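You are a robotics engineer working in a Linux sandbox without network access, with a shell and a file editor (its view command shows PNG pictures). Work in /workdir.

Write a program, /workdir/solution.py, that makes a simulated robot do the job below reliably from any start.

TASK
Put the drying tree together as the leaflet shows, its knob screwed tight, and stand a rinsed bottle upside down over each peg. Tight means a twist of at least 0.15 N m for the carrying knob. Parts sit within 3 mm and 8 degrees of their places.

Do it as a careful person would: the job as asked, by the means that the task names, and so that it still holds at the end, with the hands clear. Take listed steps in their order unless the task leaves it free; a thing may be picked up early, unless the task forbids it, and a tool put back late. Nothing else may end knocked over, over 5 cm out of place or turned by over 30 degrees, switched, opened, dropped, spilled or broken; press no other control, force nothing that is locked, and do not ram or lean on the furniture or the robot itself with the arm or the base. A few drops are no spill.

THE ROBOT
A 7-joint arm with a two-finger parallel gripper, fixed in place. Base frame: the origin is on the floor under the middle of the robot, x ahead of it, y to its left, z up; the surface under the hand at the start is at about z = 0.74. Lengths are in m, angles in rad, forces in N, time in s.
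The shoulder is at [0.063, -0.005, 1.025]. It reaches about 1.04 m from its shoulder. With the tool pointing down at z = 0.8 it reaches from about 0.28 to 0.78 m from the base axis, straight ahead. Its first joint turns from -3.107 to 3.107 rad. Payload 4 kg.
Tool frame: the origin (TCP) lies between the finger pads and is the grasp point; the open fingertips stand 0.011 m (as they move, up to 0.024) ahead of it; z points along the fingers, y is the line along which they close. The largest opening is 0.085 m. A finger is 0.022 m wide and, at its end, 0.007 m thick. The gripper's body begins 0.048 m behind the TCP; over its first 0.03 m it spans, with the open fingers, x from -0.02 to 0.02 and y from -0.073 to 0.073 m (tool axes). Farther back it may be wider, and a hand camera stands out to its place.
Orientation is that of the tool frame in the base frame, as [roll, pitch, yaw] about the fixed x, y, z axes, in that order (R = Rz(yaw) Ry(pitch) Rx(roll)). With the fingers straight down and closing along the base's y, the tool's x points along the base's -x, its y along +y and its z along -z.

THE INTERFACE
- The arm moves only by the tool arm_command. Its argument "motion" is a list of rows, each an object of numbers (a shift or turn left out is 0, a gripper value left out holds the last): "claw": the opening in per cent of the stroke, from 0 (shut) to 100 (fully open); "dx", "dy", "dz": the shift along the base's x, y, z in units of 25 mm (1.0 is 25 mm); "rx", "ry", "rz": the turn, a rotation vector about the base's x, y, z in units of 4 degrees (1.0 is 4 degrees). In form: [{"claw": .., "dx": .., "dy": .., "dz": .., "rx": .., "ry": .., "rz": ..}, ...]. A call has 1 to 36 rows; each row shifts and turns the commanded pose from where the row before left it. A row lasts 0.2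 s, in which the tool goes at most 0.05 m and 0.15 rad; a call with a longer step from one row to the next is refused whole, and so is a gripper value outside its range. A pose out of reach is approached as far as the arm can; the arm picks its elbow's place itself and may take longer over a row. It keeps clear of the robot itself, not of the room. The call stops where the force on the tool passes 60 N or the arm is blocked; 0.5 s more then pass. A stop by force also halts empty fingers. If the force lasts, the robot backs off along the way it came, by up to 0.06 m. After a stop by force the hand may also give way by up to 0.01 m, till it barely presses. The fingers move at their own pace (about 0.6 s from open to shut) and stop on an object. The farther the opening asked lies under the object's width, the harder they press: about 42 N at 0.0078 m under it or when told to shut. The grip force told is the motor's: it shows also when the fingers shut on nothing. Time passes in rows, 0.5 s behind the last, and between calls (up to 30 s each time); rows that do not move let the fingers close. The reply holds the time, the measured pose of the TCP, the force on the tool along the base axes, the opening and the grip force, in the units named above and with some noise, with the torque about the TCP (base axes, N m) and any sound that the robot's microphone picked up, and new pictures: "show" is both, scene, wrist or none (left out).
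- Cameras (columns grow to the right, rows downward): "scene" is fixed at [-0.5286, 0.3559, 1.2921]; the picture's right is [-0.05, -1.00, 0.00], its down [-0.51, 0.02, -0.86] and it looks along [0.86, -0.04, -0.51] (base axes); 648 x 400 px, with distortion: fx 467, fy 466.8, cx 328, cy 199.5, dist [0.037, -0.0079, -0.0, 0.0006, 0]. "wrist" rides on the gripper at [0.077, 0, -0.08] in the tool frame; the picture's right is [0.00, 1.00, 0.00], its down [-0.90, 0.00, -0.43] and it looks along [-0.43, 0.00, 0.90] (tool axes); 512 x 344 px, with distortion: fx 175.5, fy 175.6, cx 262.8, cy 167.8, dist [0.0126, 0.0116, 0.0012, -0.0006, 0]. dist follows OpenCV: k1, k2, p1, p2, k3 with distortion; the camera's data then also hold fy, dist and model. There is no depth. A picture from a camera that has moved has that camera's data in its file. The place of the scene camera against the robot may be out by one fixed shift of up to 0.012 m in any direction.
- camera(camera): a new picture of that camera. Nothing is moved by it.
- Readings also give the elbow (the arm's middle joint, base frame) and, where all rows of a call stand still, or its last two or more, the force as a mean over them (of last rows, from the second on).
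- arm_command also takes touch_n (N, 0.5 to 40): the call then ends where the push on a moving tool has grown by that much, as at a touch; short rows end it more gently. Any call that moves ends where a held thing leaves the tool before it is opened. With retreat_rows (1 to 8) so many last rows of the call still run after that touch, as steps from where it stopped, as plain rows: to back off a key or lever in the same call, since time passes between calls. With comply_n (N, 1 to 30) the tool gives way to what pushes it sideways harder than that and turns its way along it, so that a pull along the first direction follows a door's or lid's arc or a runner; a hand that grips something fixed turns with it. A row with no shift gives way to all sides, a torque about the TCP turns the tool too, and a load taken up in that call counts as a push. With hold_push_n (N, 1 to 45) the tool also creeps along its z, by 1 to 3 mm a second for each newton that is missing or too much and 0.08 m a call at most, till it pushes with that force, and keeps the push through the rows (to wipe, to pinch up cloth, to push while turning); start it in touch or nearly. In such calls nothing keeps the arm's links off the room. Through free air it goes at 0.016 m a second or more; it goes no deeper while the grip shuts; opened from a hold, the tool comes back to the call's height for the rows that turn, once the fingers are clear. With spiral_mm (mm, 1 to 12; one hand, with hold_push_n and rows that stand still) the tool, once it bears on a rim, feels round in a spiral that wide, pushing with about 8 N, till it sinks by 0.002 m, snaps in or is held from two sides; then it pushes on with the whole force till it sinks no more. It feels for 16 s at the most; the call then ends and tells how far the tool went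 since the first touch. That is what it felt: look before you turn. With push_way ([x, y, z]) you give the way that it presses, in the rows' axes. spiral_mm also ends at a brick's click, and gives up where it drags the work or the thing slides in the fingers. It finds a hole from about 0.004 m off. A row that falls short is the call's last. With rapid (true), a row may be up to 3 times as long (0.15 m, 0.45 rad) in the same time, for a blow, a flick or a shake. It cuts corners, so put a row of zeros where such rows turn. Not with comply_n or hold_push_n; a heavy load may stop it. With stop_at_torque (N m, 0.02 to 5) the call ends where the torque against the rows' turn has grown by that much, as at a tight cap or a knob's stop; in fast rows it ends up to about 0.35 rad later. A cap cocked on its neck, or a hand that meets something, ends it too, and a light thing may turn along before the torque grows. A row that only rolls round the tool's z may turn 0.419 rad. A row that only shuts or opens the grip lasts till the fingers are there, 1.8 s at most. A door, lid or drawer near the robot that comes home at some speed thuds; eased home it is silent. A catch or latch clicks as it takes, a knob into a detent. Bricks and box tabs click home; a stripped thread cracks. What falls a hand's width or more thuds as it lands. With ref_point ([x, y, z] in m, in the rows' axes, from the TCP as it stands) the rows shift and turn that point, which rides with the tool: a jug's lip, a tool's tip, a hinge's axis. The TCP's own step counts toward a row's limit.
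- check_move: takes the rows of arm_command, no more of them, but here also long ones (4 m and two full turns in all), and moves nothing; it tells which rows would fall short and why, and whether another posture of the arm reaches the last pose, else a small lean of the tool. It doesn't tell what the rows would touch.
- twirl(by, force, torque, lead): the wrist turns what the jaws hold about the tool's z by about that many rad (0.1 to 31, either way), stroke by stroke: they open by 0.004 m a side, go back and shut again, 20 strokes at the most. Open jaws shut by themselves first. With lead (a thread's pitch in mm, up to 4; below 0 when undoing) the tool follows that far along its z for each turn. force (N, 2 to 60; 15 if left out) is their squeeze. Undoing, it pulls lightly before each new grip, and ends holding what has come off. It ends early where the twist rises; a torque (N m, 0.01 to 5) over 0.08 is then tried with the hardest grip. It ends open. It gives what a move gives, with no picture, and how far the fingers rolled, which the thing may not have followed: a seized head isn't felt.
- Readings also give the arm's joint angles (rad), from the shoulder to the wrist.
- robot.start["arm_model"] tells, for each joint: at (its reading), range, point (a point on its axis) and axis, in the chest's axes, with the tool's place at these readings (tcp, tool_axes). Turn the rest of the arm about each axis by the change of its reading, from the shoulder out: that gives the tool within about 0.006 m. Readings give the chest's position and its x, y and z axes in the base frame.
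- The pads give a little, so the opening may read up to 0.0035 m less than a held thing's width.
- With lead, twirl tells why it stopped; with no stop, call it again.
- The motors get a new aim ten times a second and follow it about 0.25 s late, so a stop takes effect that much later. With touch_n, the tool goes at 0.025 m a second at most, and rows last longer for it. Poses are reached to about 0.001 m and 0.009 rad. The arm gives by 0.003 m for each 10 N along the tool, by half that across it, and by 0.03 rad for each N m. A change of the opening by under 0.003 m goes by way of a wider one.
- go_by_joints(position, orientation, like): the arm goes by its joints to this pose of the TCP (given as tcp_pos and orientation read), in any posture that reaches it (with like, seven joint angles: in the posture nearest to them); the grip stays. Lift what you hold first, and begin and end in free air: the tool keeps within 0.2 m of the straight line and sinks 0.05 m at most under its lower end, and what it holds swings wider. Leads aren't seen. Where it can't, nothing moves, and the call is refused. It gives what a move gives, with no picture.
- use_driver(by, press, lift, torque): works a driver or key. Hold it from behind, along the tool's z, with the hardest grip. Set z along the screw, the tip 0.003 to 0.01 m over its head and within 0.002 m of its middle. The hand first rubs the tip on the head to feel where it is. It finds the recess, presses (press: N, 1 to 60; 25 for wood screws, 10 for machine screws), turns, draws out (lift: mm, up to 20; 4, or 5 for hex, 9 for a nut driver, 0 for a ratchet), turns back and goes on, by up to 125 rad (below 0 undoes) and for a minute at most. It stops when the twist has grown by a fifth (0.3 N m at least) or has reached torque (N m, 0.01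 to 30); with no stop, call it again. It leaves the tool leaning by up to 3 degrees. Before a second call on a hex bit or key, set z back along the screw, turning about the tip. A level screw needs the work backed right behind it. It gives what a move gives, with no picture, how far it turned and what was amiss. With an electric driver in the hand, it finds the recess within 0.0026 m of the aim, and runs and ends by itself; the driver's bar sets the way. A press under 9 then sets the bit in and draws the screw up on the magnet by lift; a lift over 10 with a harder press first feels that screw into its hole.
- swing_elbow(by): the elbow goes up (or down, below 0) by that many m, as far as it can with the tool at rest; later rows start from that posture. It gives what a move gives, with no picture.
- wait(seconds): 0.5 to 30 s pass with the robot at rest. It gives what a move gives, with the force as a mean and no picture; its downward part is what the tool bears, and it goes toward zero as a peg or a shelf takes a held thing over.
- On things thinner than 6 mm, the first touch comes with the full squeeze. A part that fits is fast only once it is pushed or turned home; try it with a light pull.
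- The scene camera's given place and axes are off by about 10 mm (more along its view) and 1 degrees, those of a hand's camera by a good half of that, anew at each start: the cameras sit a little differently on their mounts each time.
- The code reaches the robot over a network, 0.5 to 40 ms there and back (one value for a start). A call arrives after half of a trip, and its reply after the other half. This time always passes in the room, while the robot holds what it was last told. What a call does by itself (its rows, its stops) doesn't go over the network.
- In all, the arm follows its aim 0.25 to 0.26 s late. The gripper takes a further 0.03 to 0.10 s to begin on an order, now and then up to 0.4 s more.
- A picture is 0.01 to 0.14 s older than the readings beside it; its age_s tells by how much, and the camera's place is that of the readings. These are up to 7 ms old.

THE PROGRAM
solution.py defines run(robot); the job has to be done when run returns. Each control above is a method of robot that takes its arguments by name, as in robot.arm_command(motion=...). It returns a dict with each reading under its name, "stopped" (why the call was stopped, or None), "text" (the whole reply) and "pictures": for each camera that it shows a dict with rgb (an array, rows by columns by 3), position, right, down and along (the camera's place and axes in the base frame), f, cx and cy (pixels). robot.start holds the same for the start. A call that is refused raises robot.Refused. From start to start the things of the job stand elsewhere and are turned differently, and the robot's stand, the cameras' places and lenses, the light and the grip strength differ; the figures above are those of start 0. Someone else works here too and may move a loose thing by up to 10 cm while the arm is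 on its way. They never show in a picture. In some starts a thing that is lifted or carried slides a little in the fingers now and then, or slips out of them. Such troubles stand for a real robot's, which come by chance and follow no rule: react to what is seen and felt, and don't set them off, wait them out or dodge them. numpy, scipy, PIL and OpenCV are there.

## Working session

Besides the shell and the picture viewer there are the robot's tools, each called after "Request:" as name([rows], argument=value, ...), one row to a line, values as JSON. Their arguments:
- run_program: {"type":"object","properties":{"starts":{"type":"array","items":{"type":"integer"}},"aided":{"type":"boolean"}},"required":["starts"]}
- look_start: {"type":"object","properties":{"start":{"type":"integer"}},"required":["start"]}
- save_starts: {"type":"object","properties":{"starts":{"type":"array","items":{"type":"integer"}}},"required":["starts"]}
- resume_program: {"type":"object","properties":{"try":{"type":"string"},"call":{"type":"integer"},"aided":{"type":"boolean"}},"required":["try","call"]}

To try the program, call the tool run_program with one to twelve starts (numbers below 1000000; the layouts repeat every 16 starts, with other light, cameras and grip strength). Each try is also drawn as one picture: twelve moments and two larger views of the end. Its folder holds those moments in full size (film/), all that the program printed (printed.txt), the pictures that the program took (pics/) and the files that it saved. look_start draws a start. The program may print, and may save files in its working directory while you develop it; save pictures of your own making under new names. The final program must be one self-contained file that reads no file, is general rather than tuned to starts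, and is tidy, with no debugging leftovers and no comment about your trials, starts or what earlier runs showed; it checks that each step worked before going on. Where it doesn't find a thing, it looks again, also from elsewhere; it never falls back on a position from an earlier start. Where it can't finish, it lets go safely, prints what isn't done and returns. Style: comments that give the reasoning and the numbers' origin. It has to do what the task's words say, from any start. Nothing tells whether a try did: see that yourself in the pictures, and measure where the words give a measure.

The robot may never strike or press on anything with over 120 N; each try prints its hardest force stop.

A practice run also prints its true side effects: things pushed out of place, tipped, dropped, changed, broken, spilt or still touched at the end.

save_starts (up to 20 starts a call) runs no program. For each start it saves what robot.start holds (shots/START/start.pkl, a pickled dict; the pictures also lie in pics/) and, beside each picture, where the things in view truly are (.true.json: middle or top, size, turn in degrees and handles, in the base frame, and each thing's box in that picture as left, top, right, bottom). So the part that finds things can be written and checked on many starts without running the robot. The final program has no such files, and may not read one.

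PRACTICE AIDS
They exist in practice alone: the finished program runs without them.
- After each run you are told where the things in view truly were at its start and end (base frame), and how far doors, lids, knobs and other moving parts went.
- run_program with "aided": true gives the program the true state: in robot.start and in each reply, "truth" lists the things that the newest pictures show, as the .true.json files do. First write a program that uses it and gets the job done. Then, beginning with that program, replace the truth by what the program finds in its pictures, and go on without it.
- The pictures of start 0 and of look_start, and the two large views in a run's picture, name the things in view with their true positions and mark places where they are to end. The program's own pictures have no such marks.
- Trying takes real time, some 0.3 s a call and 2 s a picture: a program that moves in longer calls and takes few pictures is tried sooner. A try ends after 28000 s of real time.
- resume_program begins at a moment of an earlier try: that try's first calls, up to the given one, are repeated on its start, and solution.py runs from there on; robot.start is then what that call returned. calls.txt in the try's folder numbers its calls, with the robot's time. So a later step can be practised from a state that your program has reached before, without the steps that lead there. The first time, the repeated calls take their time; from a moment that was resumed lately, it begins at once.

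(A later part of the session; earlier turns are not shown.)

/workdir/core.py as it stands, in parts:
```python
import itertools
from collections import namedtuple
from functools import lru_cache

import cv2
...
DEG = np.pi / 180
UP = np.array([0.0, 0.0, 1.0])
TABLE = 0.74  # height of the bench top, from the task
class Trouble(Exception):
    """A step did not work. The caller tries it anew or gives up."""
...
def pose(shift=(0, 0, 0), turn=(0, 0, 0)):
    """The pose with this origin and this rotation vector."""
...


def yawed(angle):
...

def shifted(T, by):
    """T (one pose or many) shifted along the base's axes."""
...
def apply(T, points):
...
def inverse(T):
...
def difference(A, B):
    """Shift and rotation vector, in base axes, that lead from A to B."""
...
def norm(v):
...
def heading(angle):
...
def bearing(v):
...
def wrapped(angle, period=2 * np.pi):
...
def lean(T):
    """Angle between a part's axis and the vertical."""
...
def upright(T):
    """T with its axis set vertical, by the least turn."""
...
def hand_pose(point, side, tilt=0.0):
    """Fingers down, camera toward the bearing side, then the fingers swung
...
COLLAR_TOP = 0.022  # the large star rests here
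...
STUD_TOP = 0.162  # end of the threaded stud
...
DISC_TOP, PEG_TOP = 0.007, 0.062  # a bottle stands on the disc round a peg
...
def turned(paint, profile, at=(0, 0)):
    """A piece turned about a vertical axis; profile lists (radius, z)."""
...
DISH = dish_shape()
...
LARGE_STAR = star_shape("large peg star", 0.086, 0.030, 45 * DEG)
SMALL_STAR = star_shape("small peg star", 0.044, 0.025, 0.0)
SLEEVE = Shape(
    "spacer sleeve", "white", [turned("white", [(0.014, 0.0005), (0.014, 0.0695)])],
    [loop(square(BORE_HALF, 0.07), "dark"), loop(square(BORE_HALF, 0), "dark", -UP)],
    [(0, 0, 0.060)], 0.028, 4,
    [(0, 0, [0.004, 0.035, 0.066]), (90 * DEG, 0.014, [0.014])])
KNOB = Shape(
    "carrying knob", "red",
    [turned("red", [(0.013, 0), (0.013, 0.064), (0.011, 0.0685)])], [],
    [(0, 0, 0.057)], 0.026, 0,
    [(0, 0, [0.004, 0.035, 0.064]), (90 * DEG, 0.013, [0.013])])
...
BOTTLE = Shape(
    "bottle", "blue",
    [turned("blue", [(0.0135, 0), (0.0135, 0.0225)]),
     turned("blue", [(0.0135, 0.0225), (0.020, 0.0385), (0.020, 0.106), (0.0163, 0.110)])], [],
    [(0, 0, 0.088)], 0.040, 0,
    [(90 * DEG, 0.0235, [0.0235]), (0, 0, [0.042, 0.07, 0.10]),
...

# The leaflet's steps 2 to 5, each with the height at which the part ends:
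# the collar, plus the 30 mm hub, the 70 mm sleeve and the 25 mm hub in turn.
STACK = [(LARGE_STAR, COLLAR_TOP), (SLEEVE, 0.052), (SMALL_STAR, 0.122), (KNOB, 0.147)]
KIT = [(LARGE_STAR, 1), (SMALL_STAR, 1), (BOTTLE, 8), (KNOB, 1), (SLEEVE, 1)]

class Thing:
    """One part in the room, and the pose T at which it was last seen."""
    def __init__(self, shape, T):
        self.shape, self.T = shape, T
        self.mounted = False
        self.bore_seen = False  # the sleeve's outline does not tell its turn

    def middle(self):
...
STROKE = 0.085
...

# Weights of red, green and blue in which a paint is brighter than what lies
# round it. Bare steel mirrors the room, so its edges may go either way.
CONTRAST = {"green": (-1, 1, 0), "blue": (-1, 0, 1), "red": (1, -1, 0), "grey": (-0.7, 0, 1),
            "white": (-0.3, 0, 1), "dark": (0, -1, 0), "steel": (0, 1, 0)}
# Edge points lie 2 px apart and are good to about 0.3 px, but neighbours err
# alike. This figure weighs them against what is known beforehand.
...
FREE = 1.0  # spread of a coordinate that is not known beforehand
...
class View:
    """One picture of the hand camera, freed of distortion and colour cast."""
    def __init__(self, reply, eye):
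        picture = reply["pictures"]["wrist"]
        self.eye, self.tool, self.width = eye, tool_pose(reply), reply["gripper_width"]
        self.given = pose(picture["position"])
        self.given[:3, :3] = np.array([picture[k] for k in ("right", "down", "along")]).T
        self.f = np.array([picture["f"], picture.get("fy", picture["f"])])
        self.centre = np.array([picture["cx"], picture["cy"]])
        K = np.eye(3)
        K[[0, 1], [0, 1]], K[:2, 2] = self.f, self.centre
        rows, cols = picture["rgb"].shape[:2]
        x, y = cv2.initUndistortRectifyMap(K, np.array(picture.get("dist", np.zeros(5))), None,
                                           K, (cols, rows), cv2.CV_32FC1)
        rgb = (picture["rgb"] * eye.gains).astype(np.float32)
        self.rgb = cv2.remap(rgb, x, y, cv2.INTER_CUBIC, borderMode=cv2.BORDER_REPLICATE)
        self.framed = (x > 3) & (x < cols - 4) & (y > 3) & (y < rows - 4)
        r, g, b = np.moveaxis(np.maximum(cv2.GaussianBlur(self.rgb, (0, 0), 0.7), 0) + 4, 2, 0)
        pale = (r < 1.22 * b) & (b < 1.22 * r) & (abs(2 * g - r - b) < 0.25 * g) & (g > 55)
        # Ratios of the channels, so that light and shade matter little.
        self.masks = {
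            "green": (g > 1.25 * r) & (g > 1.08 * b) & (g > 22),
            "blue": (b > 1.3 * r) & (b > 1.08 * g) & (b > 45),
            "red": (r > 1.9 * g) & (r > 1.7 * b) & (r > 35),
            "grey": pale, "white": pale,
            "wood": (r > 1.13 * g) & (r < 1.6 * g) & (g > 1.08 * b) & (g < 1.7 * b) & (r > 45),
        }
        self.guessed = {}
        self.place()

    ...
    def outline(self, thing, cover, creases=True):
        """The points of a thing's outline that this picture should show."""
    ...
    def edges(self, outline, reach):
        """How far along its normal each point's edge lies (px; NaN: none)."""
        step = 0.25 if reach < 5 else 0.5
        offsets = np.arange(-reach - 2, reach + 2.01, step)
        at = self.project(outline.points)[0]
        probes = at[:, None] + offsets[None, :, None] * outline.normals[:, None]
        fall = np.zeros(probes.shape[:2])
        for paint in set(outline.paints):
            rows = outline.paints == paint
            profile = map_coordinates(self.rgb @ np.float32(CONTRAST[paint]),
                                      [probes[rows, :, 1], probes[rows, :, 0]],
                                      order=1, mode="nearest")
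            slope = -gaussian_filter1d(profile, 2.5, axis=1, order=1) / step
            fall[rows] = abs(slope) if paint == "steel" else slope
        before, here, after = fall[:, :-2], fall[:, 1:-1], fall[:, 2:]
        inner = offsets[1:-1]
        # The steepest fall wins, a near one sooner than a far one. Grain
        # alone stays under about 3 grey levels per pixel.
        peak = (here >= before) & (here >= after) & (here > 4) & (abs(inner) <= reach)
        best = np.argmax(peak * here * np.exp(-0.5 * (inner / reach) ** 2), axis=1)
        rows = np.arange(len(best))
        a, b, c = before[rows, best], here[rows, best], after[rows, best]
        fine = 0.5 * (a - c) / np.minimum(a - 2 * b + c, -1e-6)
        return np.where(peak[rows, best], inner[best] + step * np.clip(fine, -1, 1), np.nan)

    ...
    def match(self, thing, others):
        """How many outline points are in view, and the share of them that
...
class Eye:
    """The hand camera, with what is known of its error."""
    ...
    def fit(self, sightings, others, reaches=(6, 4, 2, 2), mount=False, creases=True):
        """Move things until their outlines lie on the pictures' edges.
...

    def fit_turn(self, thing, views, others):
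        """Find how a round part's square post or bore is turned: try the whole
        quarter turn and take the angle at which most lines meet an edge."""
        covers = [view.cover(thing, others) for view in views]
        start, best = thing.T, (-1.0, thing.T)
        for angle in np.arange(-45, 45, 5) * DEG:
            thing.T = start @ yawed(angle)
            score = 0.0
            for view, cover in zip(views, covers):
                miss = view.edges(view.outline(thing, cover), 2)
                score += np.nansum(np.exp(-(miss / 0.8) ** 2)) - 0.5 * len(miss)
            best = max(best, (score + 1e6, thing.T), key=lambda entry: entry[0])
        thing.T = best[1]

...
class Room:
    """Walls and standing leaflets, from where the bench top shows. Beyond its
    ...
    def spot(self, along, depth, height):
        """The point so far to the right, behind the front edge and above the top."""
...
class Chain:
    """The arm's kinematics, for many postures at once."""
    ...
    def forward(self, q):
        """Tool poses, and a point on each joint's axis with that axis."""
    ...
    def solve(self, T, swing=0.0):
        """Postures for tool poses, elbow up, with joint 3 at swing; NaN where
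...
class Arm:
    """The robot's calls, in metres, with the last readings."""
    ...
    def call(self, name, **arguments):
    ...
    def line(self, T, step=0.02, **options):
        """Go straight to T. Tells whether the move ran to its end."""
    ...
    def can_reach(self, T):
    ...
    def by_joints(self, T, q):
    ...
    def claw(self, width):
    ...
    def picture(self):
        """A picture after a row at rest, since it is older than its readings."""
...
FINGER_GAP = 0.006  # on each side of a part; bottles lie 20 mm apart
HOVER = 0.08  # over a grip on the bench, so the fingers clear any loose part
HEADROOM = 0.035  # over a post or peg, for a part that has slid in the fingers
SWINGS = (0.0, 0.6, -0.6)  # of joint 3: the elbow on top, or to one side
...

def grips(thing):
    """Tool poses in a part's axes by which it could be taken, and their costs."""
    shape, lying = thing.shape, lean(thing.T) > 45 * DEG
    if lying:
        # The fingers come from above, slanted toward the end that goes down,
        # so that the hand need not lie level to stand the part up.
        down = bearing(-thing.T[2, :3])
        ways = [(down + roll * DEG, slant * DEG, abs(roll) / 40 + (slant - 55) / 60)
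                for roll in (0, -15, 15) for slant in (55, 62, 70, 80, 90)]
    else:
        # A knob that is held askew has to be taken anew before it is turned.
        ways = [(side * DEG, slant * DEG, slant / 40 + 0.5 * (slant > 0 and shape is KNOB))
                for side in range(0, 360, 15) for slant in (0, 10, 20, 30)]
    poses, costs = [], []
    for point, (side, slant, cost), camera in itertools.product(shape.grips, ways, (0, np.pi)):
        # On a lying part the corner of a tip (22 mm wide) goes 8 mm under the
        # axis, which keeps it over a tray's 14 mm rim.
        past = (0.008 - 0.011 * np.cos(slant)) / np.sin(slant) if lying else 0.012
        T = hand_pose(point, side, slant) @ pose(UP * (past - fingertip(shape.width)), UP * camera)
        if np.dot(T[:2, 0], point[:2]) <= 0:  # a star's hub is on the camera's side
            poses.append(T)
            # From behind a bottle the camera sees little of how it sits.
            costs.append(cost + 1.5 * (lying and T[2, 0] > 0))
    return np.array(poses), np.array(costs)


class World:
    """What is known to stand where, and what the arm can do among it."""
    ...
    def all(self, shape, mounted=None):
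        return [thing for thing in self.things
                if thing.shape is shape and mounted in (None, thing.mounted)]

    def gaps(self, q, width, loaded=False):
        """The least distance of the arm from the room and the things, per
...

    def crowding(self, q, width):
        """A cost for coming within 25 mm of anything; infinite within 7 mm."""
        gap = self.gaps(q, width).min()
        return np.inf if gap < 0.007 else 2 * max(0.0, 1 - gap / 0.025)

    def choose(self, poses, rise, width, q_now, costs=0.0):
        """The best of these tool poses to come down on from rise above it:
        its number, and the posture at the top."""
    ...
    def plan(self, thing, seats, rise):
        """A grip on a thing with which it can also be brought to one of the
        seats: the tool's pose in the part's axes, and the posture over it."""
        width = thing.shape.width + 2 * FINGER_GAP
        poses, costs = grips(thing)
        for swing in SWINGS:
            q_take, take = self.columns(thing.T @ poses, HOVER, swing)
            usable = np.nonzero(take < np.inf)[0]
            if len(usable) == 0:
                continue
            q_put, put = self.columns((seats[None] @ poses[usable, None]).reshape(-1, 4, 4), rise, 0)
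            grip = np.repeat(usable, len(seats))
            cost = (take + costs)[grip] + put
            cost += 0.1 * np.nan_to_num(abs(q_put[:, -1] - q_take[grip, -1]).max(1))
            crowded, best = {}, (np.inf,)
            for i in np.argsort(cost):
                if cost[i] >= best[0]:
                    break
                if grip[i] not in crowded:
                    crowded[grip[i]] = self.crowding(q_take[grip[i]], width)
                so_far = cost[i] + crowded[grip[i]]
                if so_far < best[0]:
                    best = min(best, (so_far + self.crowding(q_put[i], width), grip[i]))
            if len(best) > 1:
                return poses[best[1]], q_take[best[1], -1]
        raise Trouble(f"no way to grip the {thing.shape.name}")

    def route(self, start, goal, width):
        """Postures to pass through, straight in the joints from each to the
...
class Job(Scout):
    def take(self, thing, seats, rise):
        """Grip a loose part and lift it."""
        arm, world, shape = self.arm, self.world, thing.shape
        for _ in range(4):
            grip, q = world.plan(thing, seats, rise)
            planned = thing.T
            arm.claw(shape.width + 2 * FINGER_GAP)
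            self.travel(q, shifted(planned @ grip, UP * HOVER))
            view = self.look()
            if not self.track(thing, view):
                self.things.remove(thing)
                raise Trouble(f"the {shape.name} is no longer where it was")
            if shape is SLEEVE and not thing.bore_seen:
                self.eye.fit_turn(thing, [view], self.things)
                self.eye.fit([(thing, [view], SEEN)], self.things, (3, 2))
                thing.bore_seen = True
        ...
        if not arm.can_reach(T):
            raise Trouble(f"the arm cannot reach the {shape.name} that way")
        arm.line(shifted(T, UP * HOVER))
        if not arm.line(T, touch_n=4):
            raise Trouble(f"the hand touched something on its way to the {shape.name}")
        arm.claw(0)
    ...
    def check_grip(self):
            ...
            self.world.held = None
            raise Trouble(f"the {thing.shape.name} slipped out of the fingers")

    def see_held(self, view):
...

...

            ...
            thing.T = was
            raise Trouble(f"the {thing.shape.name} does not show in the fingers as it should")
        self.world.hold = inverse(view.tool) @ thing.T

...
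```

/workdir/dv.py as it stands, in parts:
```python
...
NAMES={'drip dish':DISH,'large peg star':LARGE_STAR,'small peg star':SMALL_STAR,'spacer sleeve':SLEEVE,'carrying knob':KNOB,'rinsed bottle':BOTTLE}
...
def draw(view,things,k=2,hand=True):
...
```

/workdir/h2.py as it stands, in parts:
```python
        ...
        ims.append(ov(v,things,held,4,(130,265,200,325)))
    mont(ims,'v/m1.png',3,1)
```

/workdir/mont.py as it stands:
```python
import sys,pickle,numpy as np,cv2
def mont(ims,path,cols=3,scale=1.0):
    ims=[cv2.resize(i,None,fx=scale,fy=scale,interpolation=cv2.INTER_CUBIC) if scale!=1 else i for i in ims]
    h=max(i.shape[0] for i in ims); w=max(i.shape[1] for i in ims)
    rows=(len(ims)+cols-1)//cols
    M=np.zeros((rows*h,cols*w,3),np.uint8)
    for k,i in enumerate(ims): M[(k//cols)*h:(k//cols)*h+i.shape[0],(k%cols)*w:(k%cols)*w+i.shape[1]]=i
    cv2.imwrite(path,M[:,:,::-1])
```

View /workdir/runs/009_start0/film.png

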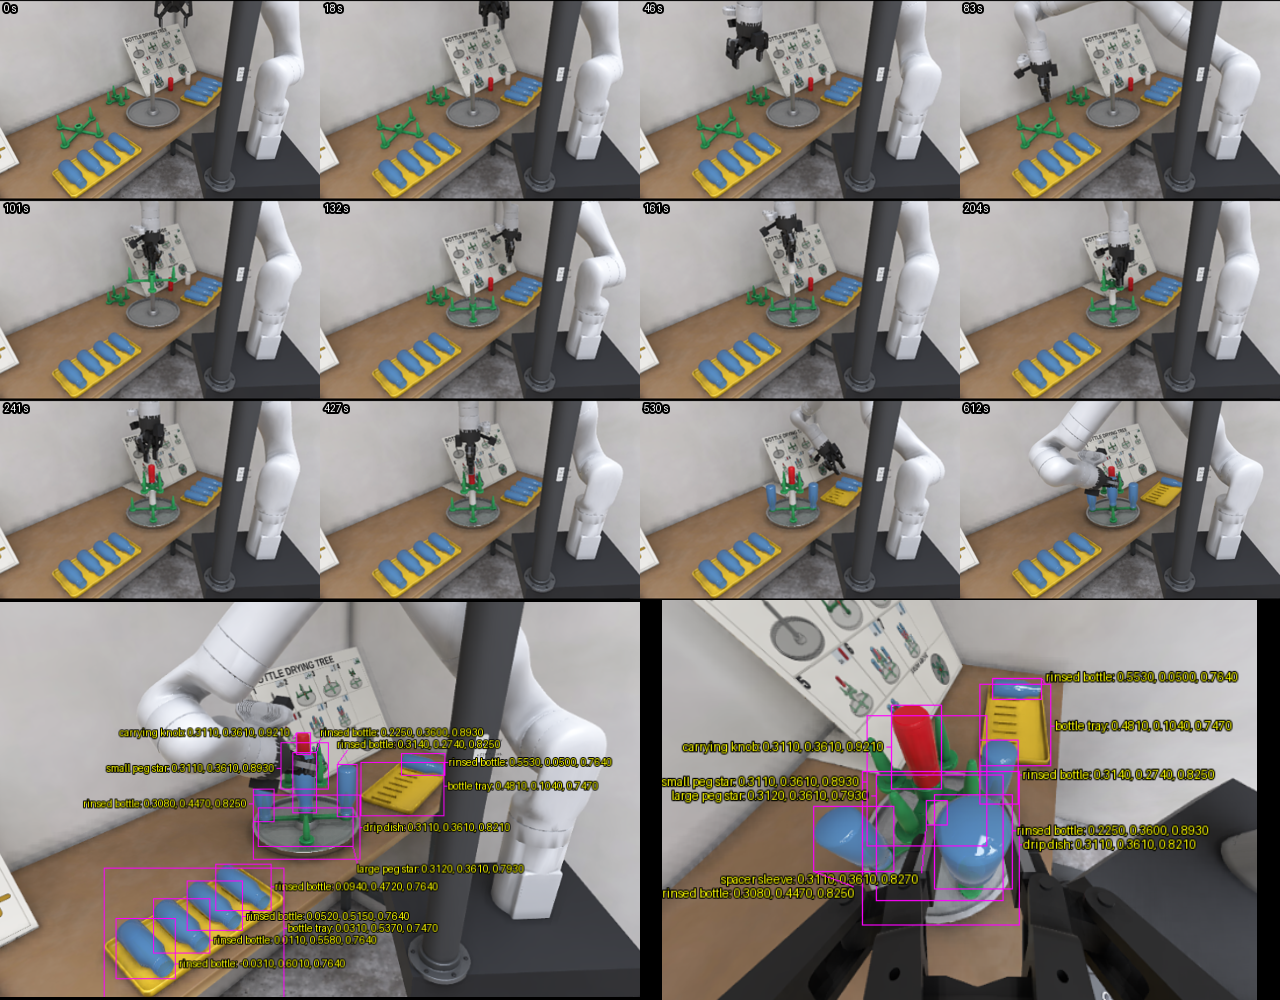

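```bash
cd /workdir && cp -r src src_v1 && python3 - <<'E'
def sub(p,a,b,n=1):
    s=open(p).read(); assert s.count(a)>=1,(p,a); open(p,'w').write(s.replace(a,b) if n==0 else s.replace(a,b,n))
sub('src/10_base.py',"from collections import namedtuple\n","from collections import namedtuple\nfrom contextlib import contextmanager\n")
sub('src/20_shapes.py',"""        self.mounted = False
        self.bore_seen = False  # the sleeve's outline does not tell its turn
""","""        self.place = None  # its place in the tree, once it has been put there
""")
sub('src/20_shapes.py',"""# The leaflet's steps 2 to 5, each with the height at which the part ends:
# the collar, plus the 30 mm hub, the 70 mm sleeve and the 25 mm hub in turn.
STACK = [(LARGE_STAR, COLLAR_TOP), (SLEEVE, 0.052), (SMALL_STAR, 0.122), (KNOB, 0.147)]
""","""# The leaflet's steps 2 to 5, each with the height at which the part comes to
# rest: the collar, plus the 30 mm hub, the 70 mm sleeve and the 25 mm hub in
# turn. The knob stands on the start of its thread until it is screwed down.
THREAD = 0.007
STACK = [(LARGE_STAR, COLLAR_TOP), (SLEEVE, 0.052), (SMALL_STAR, 0.122), (KNOB, 0.147 + THREAD)]
""")
# edges: white parts may be darker than their background
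sub('src/30_eye.py','''# Weights of red, green and blue in which a paint is brighter than what lies
# round it. Bare steel mirrors the room, so its edges may go either way.
CONTRAST = {"green": (-1, 1, 0), "blue": (-1, 0, 1), "red": (1, -1, 0), "grey": (-0.7, 0, 1),
            "white": (-0.3, 0, 1), "dark": (0, -1, 0), "steel": (0, 1, 0)}''','''# Weights of red, green and blue in which a paint is brighter than what lies
# round it. Bare steel mirrors the room, and white in shade is darker than the
# dish, so their edges may go either way.
CONTRAST = {"green": (-1, 1, 0), "blue": (-1, 0, 1), "red": (1, -1, 0), "grey": (-0.7, 0, 1),
            "white": (-0.3, 0, 1), "dark": (0, -1, 0), "steel": (0, 1, 0)}''')
sub('src/30_eye.py','''abs(slope) if paint == "steel" else slope''','''abs(slope) if paint in ("steel", "white") else slope''')
sub('src/30_eye.py','''            "grey": pale, "white": pale,
            "wood": (r > 1.13 * g) & (r < 1.6 * g) & (g > 1.08 * b) & (g < 1.7 * b) & (r > 45),
        }
''','''            "white": (r < 1.22 * b) & (b < 1.22 * r) & (abs(2 * g - r - b) < 0.25 * g) & (g > 55),
        }
        # The dish is taken together with whatever may stand on it.
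        self.masks["grey"] = np.any(list(self.masks.values()), axis=0)
        self.masks["wood"] = ((r > 1.13 * g) & (r < 1.6 * g) & (g > 1.08 * b) & (g < 1.7 * b) &
                              (r > 45))
''')
sub('src/30_eye.py','''        pale = (r < 1.22 * b) & (b < 1.22 * r) & (abs(2 * g - r - b) < 0.25 * g) & (g > 55)
''','')
s=open('src/30_eye.py').read(); i=s.index('    def fit_turn(')
open('src/30_eye.py','w').write(s[:i]+'''    def fit_turn(self, things, views, others):
        """Find how a round part's square post or bore is turned, along with
        what sits on it: try the whole quarter turn about the first thing's
        axis, and take the angle at which most lines meet an edge."""
        covers = {(thing, view): view.cover(thing, others) for thing in things for view in views}
        starts = [thing.T for thing in things]

        def turn(angle):
            for thing, T in zip(things, starts):
                thing.T = starts[0] @ yawed(angle) @ inverse(starts[0]) @ T

        def score(angle):
            turn(angle)
            miss = np.concatenate([view.edges(view.outline(thing, cover), 2)
                                   for (thing, view), cover in covers.items()])
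            return np.nansum(np.exp(-(miss / 0.8) ** 2)) - 0.5 * len(miss)

        turn(max(np.arange(-45, 45, 3) * DEG, key=score))
''')
sub('src/60_plan.py',"mounted in (None, thing.mounted)]","mounted in (None, thing.place is not None)]")
sub('src/60_plan.py','''    def crowding(self, q, width):
        """A cost for coming within 25 mm of anything; infinite within 7 mm."""
        gap = self.gaps(q, width).min()
''','''    def crowding(self, q, width):
        """A cost for coming within 25 mm of anything on the way up through
        these postures; infinite within 7 mm. A load counts at the top."""
        gap = self.gaps(q, width).min()
        if self.held:
            gap = min(gap, self.gaps(q[-1:], width, True)[0])
''')
E
cat > src/70_scout.py <<'E'

# --------------------------------------------------------------------------
# Getting about and looking round
# --------------------------------------------------------------------------

# How well a pose is known before a fit: shift x, y, z, then turn about them.
STANDING = (FREE, FREE, 1e-4, 1e-4, 1e-4, FREE)  # flat on the bench
RESTING = (FREE, FREE, 0.005, 0.1, 0.1, FREE)  # perhaps on a rim or another part
SEEN = (0.01, 0.01, 0.001, 0.015, 0.015, 0.2)  # found before; may have been nudged
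SEATED = (0.0007, 0.0007, 0.0005, 0.008, 0.008, 0.04)  # within a bore's play
VIEWING = 0.28  # tool height for looking round: the fingers clear the finished tree
TOUCH = 3  # N; the least that stands clear of the force reading's noise


class Scout:
    """Moves the hand through free air, and keeps the world up to date."""

    def __init__(self, robot):
        self.arm = Arm(robot)
        self.eye = Eye(robot.start["pictures"]["wrist"]["rgb"])
        self.world = World(Chain(robot.start))
        self.things = self.world.things
        self.dish = None
        self.tree_moved = False
        self.lost_near = None  # where a part has gone missing

    def travel(self, goal, T):
        """Go to the tool pose T, in the posture goal, by a free route."""
        arm, chain = self.arm, self.world.chain
        if norm(difference(arm.T, T)[:3]) < 0.02 and abs(goal - arm.q).max() < 0.3:
            arm.line(T)
            return
        way = self.world.route(arm.q, goal, arm.width)
        # In legs short enough for the arm to go straight from joints to joints.
        stops = [q for a, b in itertools.pairwise(way) if abs(b - a).max() > 1e-6
                 for q in np.linspace(a, b, 2 + int(abs(b - a)[:6].max() / 0.9))[1:]]
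        for q in stops:
            arm.by_joints(T if q is stops[-1] else chain.forward(q[None])[0][0], q)

    def look(self):
        view = View(self.arm.picture(), self.eye)
        if self.world.held:
            self.world.held.T = view.tool @ self.world.hold
        return view

    def look_from(self, point, side, tilt=0.0):
        """A picture from about this place, or none if the hand cannot go there."""
        options = [(hand_pose(point + UP * up + self.world.room.back * back, side + turn, tilt),
                    10 * (up + abs(back)) + abs(turn))
                   for up in (0, 0.04) for back in (0, -0.05) for turn in (0, -0.4, 0.4)]
        poses, costs = map(np.array, zip(*options))
        try:
            i, q = self.world.choose(poses, 0, self.arm.width, self.arm.q, costs)
            self.travel(q, poses[i])
        except Trouble as trouble:
            if self.arm.reply["stopped"]:
                raise
            print(f"A look is left out: {trouble}")
            return []
        return [self.look()]

    def sides(self, point, turns):
        """Stations over a point, the camera turned by these angles from the
        bench's back, in the order that suits the wrist."""
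        sense = np.sign(self.arm.q[6]) * DEG
        return [(point, bearing(self.world.room.back) + sense * turn) for turn in turns]

    def agrees(self, thing, view, share=0.7):
        count, found = view.match(thing, self.things)
        return count >= 20 and found >= share

    def look_round(self):
        """Pictures to all sides from where the hand starts, which is known to
        be free; 0.35 m over the bench it is above all that stands there."""
        arm, chain = self.arm, self.world.chain
        views = [self.look()]
        arm.line(shifted(arm.T, UP * max(0.0, TABLE + 0.35 - arm.T[2, 3])))
        out = arm.T[:3, 3] - chain.shoulder
        point = (chain.shoulder * (1, 1, 0) + min(0.44, norm(out[:2])) * heading(bearing(out)) +
                 UP * (TABLE + 0.35))
        for turn in np.sign(arm.q[6]) * np.array([90, 0, -90]) * DEG:
            T = hand_pose(point, bearing(out) + turn, 20 * DEG * (turn == 0))
            for swing in SWINGS:
                try:
                    arm.by_joints(T, chain.solve(T[None], swing)[0])
                except Trouble:
                    if arm.reply["stopped"]:
                        raise
                else:
                    views.append(self.look())
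                    break
        self.world.room = Room(views)
        return views

    def stations(self, near):
        """Places to look from, all over the bench, the nearest to a point first."""
        room = self.world.room
        alongs = np.arange(room.ends[1] - 0.18, room.ends[0] + 0.1, -0.22)
        ahead = bearing(room.back)
        places = [(room.spot(along, depth, VIEWING), ahead + turn * DEG, tilt * DEG)
                  for along in alongs
                  for depth, turn, tilt in ((0.18, 0, 15), (0.14, 80, 0), (0.22, -80, 0))]
        return sorted(places, key=lambda place: norm(place[0][:2] - near[:2]))

    def spot_dish(self, view):
        """The dish's rough place in this picture, if it shows."""
        for score, T in view.guesses(DISH)[:1]:
            if score > 0.55:
                return T[:3, 3]
        return None

    def find_dish(self, views):
        """Find the dish and measure it from several sides. The first time,
        that also tells how the camera sits on the hand."""
        room, stations = self.world.room, self.stations(self.arm.T[:3, 3])
        for _ in range(8):
            places = [at for at in map(self.spot_dish, views) if at is not None]
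            if not places:
                views = self.look_from(*stations.pop(0))
                continue
            place = places[-1]
            if self.dish is None:
                self.dish = Thing(DISH, pose(place))
                self.things.append(self.dish)
            self.move_tree(shifted(self.dish.T, place - self.dish.T[:3, 3]))
            # The post's width shows its turn. Steps of 67.5 degrees spread the
            # views evenly over its faces, so that blur does not bias it.
            height = VIEWING if len(self.tree()) > 1 or self.world.held else 0.2
            poses = self.sides(place + UP * height, (101, 34, -34, -101))
            if not self.eye.calibrated:  # the camera's own turn shows only from off the post's axis
                poses += [(place + UP * VIEWING + 0.04 * room.back + along * room.right,
                           bearing(room.back), 15 * DEG) for along in (0.2, -0.17)]
            views = []
            for station in poses:
                views += self.look_from(*station)
                at = self.spot_dish(views[-1]) if views else None
                if at is not None and norm(at - place) > 0.03:
                    break
            else:
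                if len(views) >= 3 and self.measure_dish(views):
                    self.tree_moved = False
                    return views
            views = views[-1:]
        raise Trouble("the drip dish was not found")

    def tree(self):
        return [self.dish] + [thing for thing in self.things if thing.place]

    def move_tree(self, T):
        """The dish has the pose T; what is on it has gone along."""
        move = T @ inverse(self.dish.T)
        for thing in self.tree():
            thing.T = move @ thing.T

    def fit_tree(self, views, spread, reaches, **options):
        was = self.dish.T
        self.eye.fit([(self.dish, views, spread)], self.things, reaches, **options)
        found, self.dish.T = self.dish.T, was
        self.move_tree(found)

    def measure_dish(self, views):
        first = not self.eye.calibrated
        self.fit_tree(views, STANDING, (14, 10, 6, 4, 3), mount=first, creases=False)
        if not all(self.agrees(self.dish, view, 0.6) for view in views):
            return False
        self.eye.calibrated = True
        for view in views:
            view.place()
        self.eye.fit_turn(self.tree()[:2], views[:4], self.things)
        self.fit_tree(views, (*STANDING[:5], 0.05), (4, 3, 2, 2), mount=first)
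        return True

    def see_tree(self, view):
        """Refit the dish and the stars on it, and see that they have not moved."""
        was = self.dish.T
        self.fit_tree([view], (0.002, 0.002, 1e-4, 1e-4, 1e-4, 0.005), (6, 4, 2, 2))
        marks = [thing for thing in self.tree() if thing.shape.paint in ("grey", "green")]
        for star in marks[1:]:
            self.eye.fit([(star, [view], SEATED)], self.things, (7, 4, 2, 2), creases=False)
        counts, shares = np.transpose([view.match(thing, self.things) for thing in marks])
        if counts @ shares < 0.55 * counts.sum() or norm(self.dish.T[:3, 3] - was[:3, 3]) > 0.005:
            self.tree_moved = True
            raise Trouble("the dish is no longer where it was")

    def missing(self):
        return [shape for shape, count in KIT if len(self.world.all(shape)) < count]

    def detect(self, views):
        """Add the missing parts that two or more of these pictures agree on.
        A print on a leaflet is flat and small, and the other kit's parts have
        other outlines, so these fail."""
        for shape in self.missing():
            guesses = [(score, T, view) for view in views for score, T in view.guesses(shape)]
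            for _, T, view in sorted(guesses, key=lambda guess: -guess[0])[:50]:
                thing = Thing(shape, T)
                if shape in self.missing() and not self.known(thing):
                    if self.confirm(thing, view, views) and not self.known(thing):
                        self.things.append(thing)

    def known(self, thing):
        return any(norm(other.middle() - thing.middle()) < 0.028
                   for other in self.world.all(thing.shape))

    def confirm(self, thing, view, views):
        starts = [thing.T]
        if 45 * DEG < lean(thing.T) < 135 * DEG:  # a footprint hardly tells end from end
            middle = pose(thing.middle())
            starts.append(middle @ yawed(np.pi) @ inverse(middle) @ thing.T)
        best = (0.0,)
        for k, thing.T in enumerate(starts):
            self.eye.fit([(thing, [view], RESTING)], self.things, (8, 5, 3), creases=False)
            if not self.agrees(thing, view, 0.5):
                continue
            seen_in = sorted(views, key=lambda v: -v.match(thing, self.things)[0])[:4]
            self.eye.fit([(thing, seen_in, RESTING)], self.things, (8, 5, 3, 2), creases=False)
            good = [v for v in seen_in if self.agrees(thing, v)]
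            if len(good) >= 2:
                best = max(best, (sum(v.match(thing, self.things)[1] for v in good), k, thing.T, good))
        if len(best) == 1:
            return False
        thing.T, good = best[2:]
        if lean(thing.T) < 5 * DEG and abs(thing.T[2, 3] - TABLE) < 0.003:
            thing.T = shifted(upright(thing.T), UP * (TABLE - thing.T[2, 3]))
            self.eye.fit([(thing, good, STANDING)], self.things, (3, 2), creases=False)
        return True

    def search(self, near, views=(), most=9):
        """Look for whatever is missing, beginning near a point."""
        views, self.lost_near = list(views), None
        for station in self.stations(near)[:most]:
            self.detect(views[-8:])
            if not self.missing():
                return
            views += self.look_from(*station)
        self.detect(views[-8:])

    def survey(self):
        """Find the bench, the dish and all the parts."""
        self.arm.claw(STROKE)
        wide = self.look_round()
        views = self.find_dish(wide)
        for view in wide:
            view.place()
        room = self.world.room = Room(wide + views)
        middle = self.dish.T[:3, 3] @ room.right
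        for along in (middle - 0.36, room.ends[1] - 0.16):
            views += self.look_from(room.spot(along, 0.19, VIEWING), bearing(room.back), 15 * DEG)
        self.world.room = Room(wide + views)
        self.search(self.dish.T[:3, 3], views)

    def track(self, thing, views, spread=SEEN):
        """Refit a thing in new pictures. Tells whether it is still about there."""
        was = thing.T
        self.eye.fit([(thing, views, spread)], self.things, (10, 6, 3, 2), creases=False)
        counts, shares = np.transpose([view.match(thing, self.things) for view in views])
        if counts.sum() < 20 or counts @ shares < 0.6 * counts.sum():
            thing.T = was
        return thing.T is not was

    def lose(self, thing, why):
        """Strike a part off; it will be looked for anew."""
        self.things.remove(thing)
        self.lost_near = thing.middle()
        raise Trouble(f"the {thing.shape.name} {why}")
E
cat > src/80_job.py <<'E'

# --------------------------------------------------------------------------
# Handling
# --------------------------------------------------------------------------

class Place:
    """Where one part belongs: at a point in the axes of the part that bears
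    it, down a post or peg that ends at the height top."""

    def __init__(self, shape, base, point, top):
        self.shape, self.base, self.point = shape, base, np.array(point)
        self.depth = top - point[2]

    def seats(self):
        """The part's pose there, in all the ways in which it may be turned."""
        seat = upright(self.base.T @ pose(self.point))
        return np.array([seat @ yawed(angle * DEG)
                         for angle in range(0, 360, 360 // (self.shape.turns or 24))])

    def holds(self, thing):
        """Within the task's 3 mm and 8 degrees?"""
        seats = self.seats()
        turn = min(norm(difference(seat, thing.T)[3:]) for seat in seats)
        off = norm(thing.middle() - Thing(self.shape, seats[0]).middle())
        return off < 0.003 and (turn if self.shape.paint == "green" else lean(thing.T)) < 8 * DEG


class Hand(Scout):
    """Takes parts and puts them down, looking before and after each step."""

    def __init__(self, robot):
        super().__init__(robot)
        self.first_hold = None  # as gripped, or as it was after the last slide
        self.taken_from = None

    @contextmanager
    def dip(self):
        """Whatever happens down there, the hand comes straight up again."""
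        arm, top = self.arm, self.arm.T[2, 3]
        try:
            yield
        finally:
            arm.line(shifted(arm.T, UP * (top - arm.T[2, 3])), step=0.014)

    def pick(self, place):
        """A loose part for this place, with a grip and the posture over it.
        Far ones go first, while the tree leaves the most ways open."""
        world = self.world
        loose = sorted(world.all(place.shape, mounted=False), key=lambda thing: (
            world.doubt * world.dice.random() - norm(thing.middle() - world.chain.shoulder)))
        for thing in loose:
            try:
                return thing, *world.plan(thing, place.seats(), place.depth + HEADROOM)
            except Trouble:
                continue
        raise Trouble(f"no {place.shape.name} that can be gripped was found")

    def take(self, thing, grip, q):
        """Grip a loose part and lift it."""
        arm, world, shape = self.arm, self.world, thing.shape
        width, planned = opening(shape), thing.T
        arm.claw(width)
        self.travel(q, shifted(planned @ grip, UP * HOVER))
        view = self.look()
        if not self.track(thing, [view]):
            self.lose(thing, "is no longer where it was")
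        change = difference(planned, thing.T)
        if norm(change[:3]) > 0.008 or norm(change[3:]) > 8 * DEG:
            raise Trouble(f"the {shape.name} has moved")
        T = thing.T @ grip
        if shape is SLEEVE:  # only its bore tells how it is turned
            self.eye.fit_turn([thing], [view], self.things)
        if not arm.can_reach(T):
            raise Trouble(f"the arm cannot reach the {shape.name} that way")
        arm.line(shifted(T, UP * HOVER))
        with self.dip():
            if not arm.line(T, touch_n=TOUCH):
                raise Trouble(f"the hand touched something on its way to the {shape.name}")
            arm.claw(0)
            if abs(arm.width - shape.width) > 0.005:
                arm.claw(width)
                raise Trouble(f"the fingers did not close on the {shape.name}")
            # Closing pads centre the part and set its axis square to them.
            hold = inverse(arm.T) @ thing.T
            point, axis = min(apply(hold, np.array(shape.grips)), key=norm), hold[:3, 2]
            hold = pose(point * (1, 0, 1), np.cross(axis, axis * (1, 0, 1))) @ shifted(hold, -point)
            world.held, world.hold = thing, hold
            self.first_hold, self.taken_from = hold, thing.T
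        self.check_grip()

    def check_grip(self):
        """See that the part is still between the fingers."""
        arm, world, thing = self.arm, self.world, self.world.held
        if thing and (arm.reply["stopped"] or arm.width < thing.shape.width - 0.004):
            arm.claw(0)
            if arm.width < 0.003:
                thing.T, world.held = arm.T @ world.hold, None
                self.lose(thing, "slipped out of the fingers")

    def see_held(self, view):
        """Measure how the part sits in the fingers. It can slide and swing
        between the pads, and hardly move in any other way. One picture shows
        that poorly, so a slide is believed only where it fits clearly better."""
        thing, tool = self.world.held, view.tool

        def refit(hold, slide, swing, reaches):
            thing.T = tool @ hold
            # The spread about the TCP in tool axes, carried over to the part's
            # origin; and the part may roll about the stretch that is gripped.
            lever, axis = thing.T[:3, 3] - tool[:3, 3], thing.T[:3, 2]
            M = np.kron(np.eye(2), tool[:3, :3])
            M[:3, 3:] = np.cross(tool[:3, :3].T, lever).T
            roll = 0.05 * np.r_[np.cross(axis, lever), axis]
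            spread = M * (slide, 0.0005, slide, 0.008, swing, 0.008)
            self.eye.fit([(thing, [view], spread @ spread.T + np.outer(roll, roll))],
                         self.things, reaches)
            return view.match(thing, self.things)[1], inverse(tool) @ thing.T

        share, hold = refit(self.first_hold, 0.001, 0.012, (4, 3, 2, 2))
        if share < 0.88:
            starts = [pose((x, 0, z), (0, swing * DEG, 0)) @ self.first_hold
                      for x, z, swing in [(0, 0, 0), (0, 0, 8), (0, 0, -8), (0, 0.008, 0),
                                          (0.008, 0, 0), (-0.008, 0, 0)]]
            slid = max((refit(start, 0.006, 0.1, (12, 8, 5, 3, 2)) for start in starts),
                       key=lambda fit: fit[0])
            if slid[0] > share + 0.12:
                share, hold = slid
                self.first_hold = hold
        if share > 0.5:
            self.world.hold = hold
        thing.T = tool @ self.world.hold
        if share <= 0.5:
            raise Trouble(f"the {thing.shape.name} does not show in the fingers as it should")

    def release(self):
        thing = self.world.held
        thing.T, self.world.held = self.arm.T @ self.world.hold, None
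        self.arm.claw(opening(thing.shape))

    def set_down(self):
        """Put the held part back where it was taken from."""
        arm, world = self.arm, self.world
        turns = np.arange(-180, 180, 15) * DEG if world.held.shape.turns == 0 else np.zeros(1)
        poses = np.array([self.taken_from @ yawed(turn) @ inverse(world.hold) for turn in turns])
        i, q = world.choose(poses, HOVER, opening(world.held.shape), arm.q, abs(turns))
        self.travel(q, shifted(poses[i], UP * HOVER))
        with self.dip():
            arm.line(shifted(poses[i], UP * 0.005), touch_n=TOUCH)
            if not arm.reply["stopped"]:
                arm.line(shifted(poses[i], UP * -0.002), step=0.001, touch_n=TOUCH)
            self.release()

    def put(self, place):
        """Slide the held part down its post or peg, and let go."""
        arm, world, thing = self.arm, self.world, self.world.held
        name, top = thing.shape.name, place.depth
        i, q = world.choose(place.seats() @ inverse(world.hold), top + HEADROOM,
                            opening(thing.shape), arm.q)

        def aim(height):
            return shifted(place.seats()[i] @ inverse(world.hold), UP * height)

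        def measure():
            self.check_grip()
            view = self.look()
            self.see_held(view)
            self.see_tree(view)
            return difference(aim(0), arm.T)

        self.travel(q, aim(top + HEADROOM))
        with self.dip():
            for _ in range(5):
                off = measure()
                if norm(off[:2]) < 0.002 and off[2] < top + 0.013 and norm(off[3:]) < 2 * DEG:
                    break
                arm.line(aim(top + 0.01), step=0.01, touch_n=TOUCH)
            else:
                raise Trouble(f"the {name} could not be lined up")
            # In stages, since each takes out what the one before went astray;
            # the square post begins 16 mm under the top. The last creeps.
            for height in (top - 0.006, top - 0.013, top - 0.026, 0.003):
                if height >= 0.003 and not arm.line(aim(height), step=0.005, touch_n=TOUCH):
                    break
            else:
                arm.line(aim(-0.001), step=0.001, touch_n=TOUCH)
            left = measure()[2]
            if left > 0.003:
                raise Trouble(f"the {name} caught {1000 * left:.0f} mm over its seat")
            self.release()
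            thing.T, thing.place = place.seats()[i], place

    def inspect(self, thing):
        """See that a part has stayed in its place. Where the picture from
        here leaves doubt, look from three more sides."""
        view = self.look()
        self.see_tree(view)
        if not (self.track(thing, [view]) and thing.place.holds(thing)):
            self.judge(thing, self.look_over(thing))

    def look_over(self, thing):
        point = thing.middle() * (1, 1, 0) + UP * (TABLE + VIEWING)
        views = [view for station in self.sides(point, (110, 0, -110))
                 for view in self.look_from(*station)]
        for view in views:
            self.see_tree(view)
        return views

    def judge(self, thing, views):
        if not self.track(thing, views, RESTING):
            self.lose(thing, "is not to be seen in its place")
        if not thing.place.holds(thing):
            thing.place = None
            raise Trouble(f"the {thing.shape.name} does not sit right")


# --------------------------------------------------------------------------
# The job
# --------------------------------------------------------------------------

ATTEMPTS = 10  # for each step
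TWIST = 0.25  # N m; 0.15 is asked for, and the wrist's reading is noisy
LEAD = 1.25  # mm a turn, as for an M8 stud


class Job(Hand):

    def __init__(self, robot):
        super().__init__(robot)
        self.home = self.arm.q, self.arm.T
        self.tight = False
        self.failed_puts = 0  # with the present grip

    def persist(self, step, *arguments):
        """Do a step. After a trouble, find out how things stand and try anew,
        with other grips and ways."""
        for attempt in range(ATTEMPTS):
            self.world.doubt = 0.15 * attempt
            try:
                self.check_grip()
                if self.tree_moved:
                    self.find_dish([self.look()])
                if self.lost_near is not None and not self.world.held:
                    self.search(self.lost_near)
                return step(*arguments)
            except Trouble as trouble:
                print(f"Trouble: {trouble}")
        raise Trouble(f"given up after {ATTEMPTS} attempts")

    def occupant(self, place):
        return next((thing for thing in self.things if thing.place is place), None)

    def fill(self, place):
        """Bring a part to its place, from wherever the last attempt ended."""
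        world = self.world
        if world.held and self.failed_puts >= 3:
            self.set_down()
        if not world.held and not self.occupant(place):
            if not world.all(place.shape, mounted=False):
                self.search(self.dish.T[:3, 3], most=18)
            self.take(*self.pick(place))
            self.failed_puts = 0
        if world.held:
            self.failed_puts += 1
            self.put(place)
        self.inspect(self.occupant(place))

    def tighten(self, place):
        """Screw the knob down, the hand in line with the post."""
        arm, world = self.arm, self.world
        if not self.occupant(place):
            self.fill(place)
        knob = self.occupant(place)
        poses, costs = grips(knob)
        poses = poses[costs == 0]
        i, q = world.choose(upright(knob.T) @ poses, 0.04, opening(KNOB), arm.q)
        arm.claw(opening(KNOB))
        self.travel(q, shifted(upright(knob.T) @ poses[i], UP * 0.04))
        self.see_tree(self.look())
        T = upright(knob.T) @ poses[i]
        T[:2, 3] = self.dish.T[:2, 3]
        with self.dip():
            arm.line(shifted(T, UP * 0.025))
            if not arm.line(T, touch_n=TOUCH):
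                raise Trouble("the hand touched something on its way to the knob")
            # The thread takes 35 rad, and a call gives some 15.
            for _ in range(5):
                stopped = arm.call("twirl", by=31, force=20, torque=TWIST, lead=LEAD)["stopped"]
                if stopped:
                    break
            knob.T = shifted(knob.T, UP * (arm.T[2, 3] - T[2, 3]))
            arm.claw(opening(KNOB))
        view = self.look()
        self.see_tree(view)
        self.track(knob, [view], (0.0005, 0.0005, 0.005, 0.008, 0.008, FREE))
        proud = knob.T[2, 3] - (place.seats()[0][2, 3] - THREAD)
        if "rose to the torque" not in (stopped or "") or proud > 0.0025:
            raise Trouble(f"the knob stands {1000 * proud:.0f} mm high; turning ended so: {stopped}")
        place.point[2] -= THREAD
        self.tight = True

    def pegs(self, star):
        """A star's pegs. The hand comes at them best from the left or right,
        so those in front and behind go first, while it is still free there."""
        out = heading(bearing(star.T[:3, 3] - self.world.chain.shoulder))
        places = [Place(BOTTLE, star, (x, y, DISC_TOP), PEG_TOP) for x, y, _ in star.shape.grips]
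        return sorted(places, key=lambda place: -abs(star.T[:3, :3] @ place.point @ out))

    def finish(self, pegs):
        """Look at all the bottles once more, and put right what is not."""
        for place in pegs:
            if not self.occupant(place):
                self.fill(place)
        views = self.look_over(self.dish)
        for thing in self.world.all(BOTTLE, mounted=True):
            if sum(view.match(thing, self.things)[0] for view in views) >= 40:
                if not (self.track(thing, views) and thing.place.holds(thing)):
                    self.judge(thing, self.look_over(thing))

    def work(self):
        self.survey()
        for shape, height in STACK:
            place = Place(shape, self.dish, (0, 0, height), STUD_TOP)
            self.persist(self.fill, place)
        self.persist(self.tighten, place)
        pegs = [peg for shape in (LARGE_STAR, SMALL_STAR) for peg in self.pegs(*self.world.all(shape))]
        for place in pegs:
            self.persist(self.fill, place)
        self.persist(self.finish, pegs)

    def withdraw(self):
        """Let go of anything that is held, and go back to where the hand began."""
        if self.world.held:
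            self.set_down()
        if self.world.room:
            self.travel(*self.home)

    def report(self):
        undone = [f"{count - len(self.world.all(shape, mounted=True))} x {shape.name} not in place"
                  for shape, count in KIT if len(self.world.all(shape, mounted=True)) < count]
        undone += ["knob not tight"] * (not self.tight) + ["hand not empty"] * bool(self.world.held)
        print("Not done: " + "; ".join(undone) if undone else "The tree and all its bottles are up.")


def run(robot):
    job = Job(robot)
    for stage in (job.work, lambda: job.persist(job.withdraw)):
        try:
            stage()
        except Trouble as trouble:
            print(f"Stopped: {trouble}")
    job.report()
E
python3 - <<'E'
p='/workdir/src/60_plan.py'; s=open(p).read()
s=s.replace('''def grips(thing):''','''def opening(shape):
    return shape.width + 2 * FINGER_GAP


def grips(thing):''').replace("width = thing.shape.width + 2 * FINGER_GAP","width = opening(thing.shape)")
open(p,'w').write(s)
E
cat > src/x_dev.py <<'E'

# ---------------- development only ----------------
import pickle as _pk, time as _tm, builtins as _b, os as _os, traceback as _tb
np.set_printoptions(precision=1,suppress=True,linewidth=200)
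_LOG=open('log.txt','w'); _S={'n':0,'t0':_tm.time(),'truth':[],'job':None,'aim':None}
_NAMES={'drip dish':DISH,'large peg star':LARGE_STAR,'small peg star':SMALL_STAR,'spacer sleeve':SLEEVE,'carrying knob':KNOB,'rinsed bottle':BOTTLE}
_MID={'drip dish':.081,'large peg star':.031,'small peg star':.031,'spacer sleeve':.035,'carrying knob':.034,'bottle':.055}
def _log(*a): _b.print(*a,file=_LOG,flush=True)
def print(*a): _log('PRINT',*a); _b.print('[%d]'%_S['n'],*a)
_KEYS={'stopped','text','clock','tcp_pos','orientation','wrist_force','wrist_torque','gripper_width','grasp_force','joint angles','elbow','chest position','chest axes','pictures','truth',"joints allow a turn about the tool's z of",'mean force'}
_call=Arm.call
def _c(self,name,**k):
    T0=self.T; _S['n']+=1; aim,_S['aim']=_S['aim'],None
    try: r=_call(self,name,**k)
    except Trouble as e: _log('  %d'%_S['n'],'REFUSED',name,e,np.round(self.q,2).tolist(),'->',np.round(k.get('like',0),2).tolist()); raise
    if 'truth' in r: _S['truth']=r['truth']
    m=k.get('motion',[{}])
    if 'show' in k: _pk.dump({a:b for a,b in r.items() if a!='pictures'}|{'pictures':{'wrist':r['pictures']['wrist']|{'rgb':cv2.imencode('.png',r['pictures']['wrist']['rgb'])[1]}}},open('r_%03d.pkl'%_S['n'],'wb'))
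    _log('  %d'%_S['n'],'%.0fs'%r['clock'],name[:5],'claw%.0f'%m[0]['claw'] if 'claw' in m[0] else '','pic' if 'show' in k else '','touch' if 'touch_n' in k else '','d',difference(T0,self.T)[:3]*1e3,
         *(['res',difference(aim,self.T)*[1e3,1e3,1e3,57,57,57]] if aim is not None else []),*(['q',np.round(self.q,2).tolist()] if name[0]=='g' else []),'z%.1f'%((self.T[2,3]-TABLE)*1e3),'F',r['wrist_force'],'w%.1f'%(r['gripper_width']*1e3),(r['stopped'] or '')[:110],*[f'{a}:{str(r[a])[:120]}' for a in r if a not in _KEYS])
    return r
Arm.call=_c
def _err(t):
    c=apply(t.T,UP*_MID[t.shape.name]); L=[u for u in _S['truth'] if _NAMES.get(u['name']) is t.shape]
    if not L: return t.shape.name[:6]+' -'
    u=min(L,key=lambda u:norm(c-u['centre']))
    return '%s %s lean %.1f/%s%s'%(t.shape.name[:6],(c-u['centre'])*1e3,lean(t.T)/DEG,u['tilt'],' yaw %.1f'%(wrapped(bearing(t.T[:3,0])-u['yaw']*DEG,np.pi/2)/DEG) if t.shape.turns else '')
def _wrap(cls,name,after=None,before=None):
    f=getattr(cls,name,None)
    if f is None: return
    def g(self,*a,**k):
        if before: before(self,*a,**k)
        try: return f(self,*a,**k)
        finally:
            if after:
                try: after(self,*a,**k)
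                except Exception: _log(_tb.format_exc())
    setattr(cls,name,g)
def _state(self,tag):
    _pk.dump(dict(n=_S['n'],mount=self.eye.mount,gains=self.eye.gains,things=[(t.shape.name,t.T,t.place is not None,t is self.world.held) for t in self.things],hold=self.world.hold,first=self.first_hold,room=self.world.room.__dict__ if tag!='held' else None,q=self.arm.q),open('st_%03d_%s.pkl'%(_S['n'],tag),'wb'))
def _off(t): return ('off',(t.middle()-Thing(t.shape,t.place.seats()[0]).middle())*1e3) if t.place else ()
def _a_track(self,t,V,*a,**k): _log('  TRACK',_err(t),*['%d/%.2f'%v.match(t,self.things) for v in V],*_off(t)); _state(self,'track')
def _b_held(self,v): _S['hold']=self.world.hold; _S['first']=self.first_hold; _state(self,'held')
def _a_held(self,v):
    t=self.world.held
    if t: _log('  HELD',_err(t),'%d/%.2f'%v.match(t,self.things),'change',difference(_S['hold'],self.world.hold)*[1e3,1e3,1e3,57,57,57],'SLID' if self.first_hold is not _S['first'] else '')
def _a_tree(self,v): _log('  TREE',*[_err(t)+' %d/%.2f'%v.match(t,self.things) for t in self.tree() if t.shape.paint in('green','grey')])
_wrap(Arm,'line',None,lambda s,T,*a,**k:_S.update(aim=T))
_wrap(Arm,'can_reach',None,lambda s,T:_S.update(n=_S['n']+1))
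_wrap(Job,'track',_a_track); _wrap(Job,'see_held',_a_held,_b_held); _wrap(Job,'see_tree',_a_tree)
_wrap(Job,'survey',lambda s:_log('SURVEY missing',[m.name for m in s.missing()],difference(np.eye(4),s.eye.mount)*1e3))
_wrap(Job,'search',lambda s,*a,**k:(_log('SEARCH missing',[m.name for m in s.missing()]),_state(s,'search')))
_wrap(Job,'find_dish',lambda s,*a,**k:_log('DISH',_err(s.dish) if s.dish else None))
_wrap(Job,'pick',None,lambda s,*a:_state(s,'pick'))
_wrap(Job,'take',None,lambda s,t,*a:_log('TAKE',t.shape.name,t.middle()*1e3,'lean %.0f'%(lean(t.T)/DEG),'real %.0fs'%(_tm.time()-_S['t0'])))
_wrap(Job,'put',None,lambda s,p:_log('PUT at',p.point*1e3,'slant %.0f camz %.2f'%(180-lean(s.world.hold)/DEG,s.world.hold[0,2])))
_wrap(Job,'set_down',None,lambda s:_log('SET DOWN'))
_wrap(Job,'tighten',None,lambda s,*a:_log('TIGHTEN'))
_wrap(Job,'finish',None,lambda s,*a:_log('FINISH'))
_wrap(Job,'report',None,lambda s,*a:_b.print('real %.0fs, sim %.0fs, %d calls'%(_tm.time()-_S['t0'],s.arm.reply['clock'],_S['n'])))
E
python3 build.py x_dev.py && python3 -c "import core" && python3 -m pyflakes core.py; python3 h2.py 009_start0 59 62:59 74 112
```

```text
59 (68, 0.8676470588235294)
62 (66, 0.8181818181818182)
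74 (66, 0.7727272727272727)
112 (62, 0.6935483870967742)
python3.13: No module named pyflakes
```

```bash
cd /workdir && cat > h1.py <<'E'
from dv import *
import glob,sys
SH={x.name:x for x in NAMES.values()}
def reply(run,n):
    r=pickle.load(open(f'runs/{run}/r_{n:03d}.pkl','rb')); r['pictures']['wrist']['rgb']=cv2.imdecode(r['pictures']['wrist']['rgb'],1); return r
def load(run,n,tag='*'):
    L=sorted(glob.glob(f'runs/{run}/st_*_{tag}.pkl'),key=lambda f:abs(int(f.split('st_')[-1][:3])-n-0.1))
    s=pickle.load(open(L[0],'rb')); r=reply(run,n)
    eye=Eye(r['pictures']['wrist']['rgb']); eye.gains=s['gains']; eye.mount=s['mount']; eye.calibrated=True
    v=View(r,eye); things=[];held=None
    for nm,T,m,h in s['things']:
        t=Thing(SH[nm],T); t.place=m or None; things.append(t)
        if h: held=t; t.T=v.tool@s['hold']
    return s,eye,v,things,held
E
cat > m.py <<'E'
# python3 m.py run cols scale calls...
from h1 import *
ims=[]
for n in sys.argv[4:]:
    s,eye,v,things,held=load(sys.argv[1],int(n)); im=draw(v,things,hand=False); cv2.putText(im,n,(20,30),0,1,(0,255,255),2); ims.append(im)
mont(ims,'v/m1.png',int(sys.argv[2]),float(sys.argv[3]))
E
```

```text
(no output)
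```

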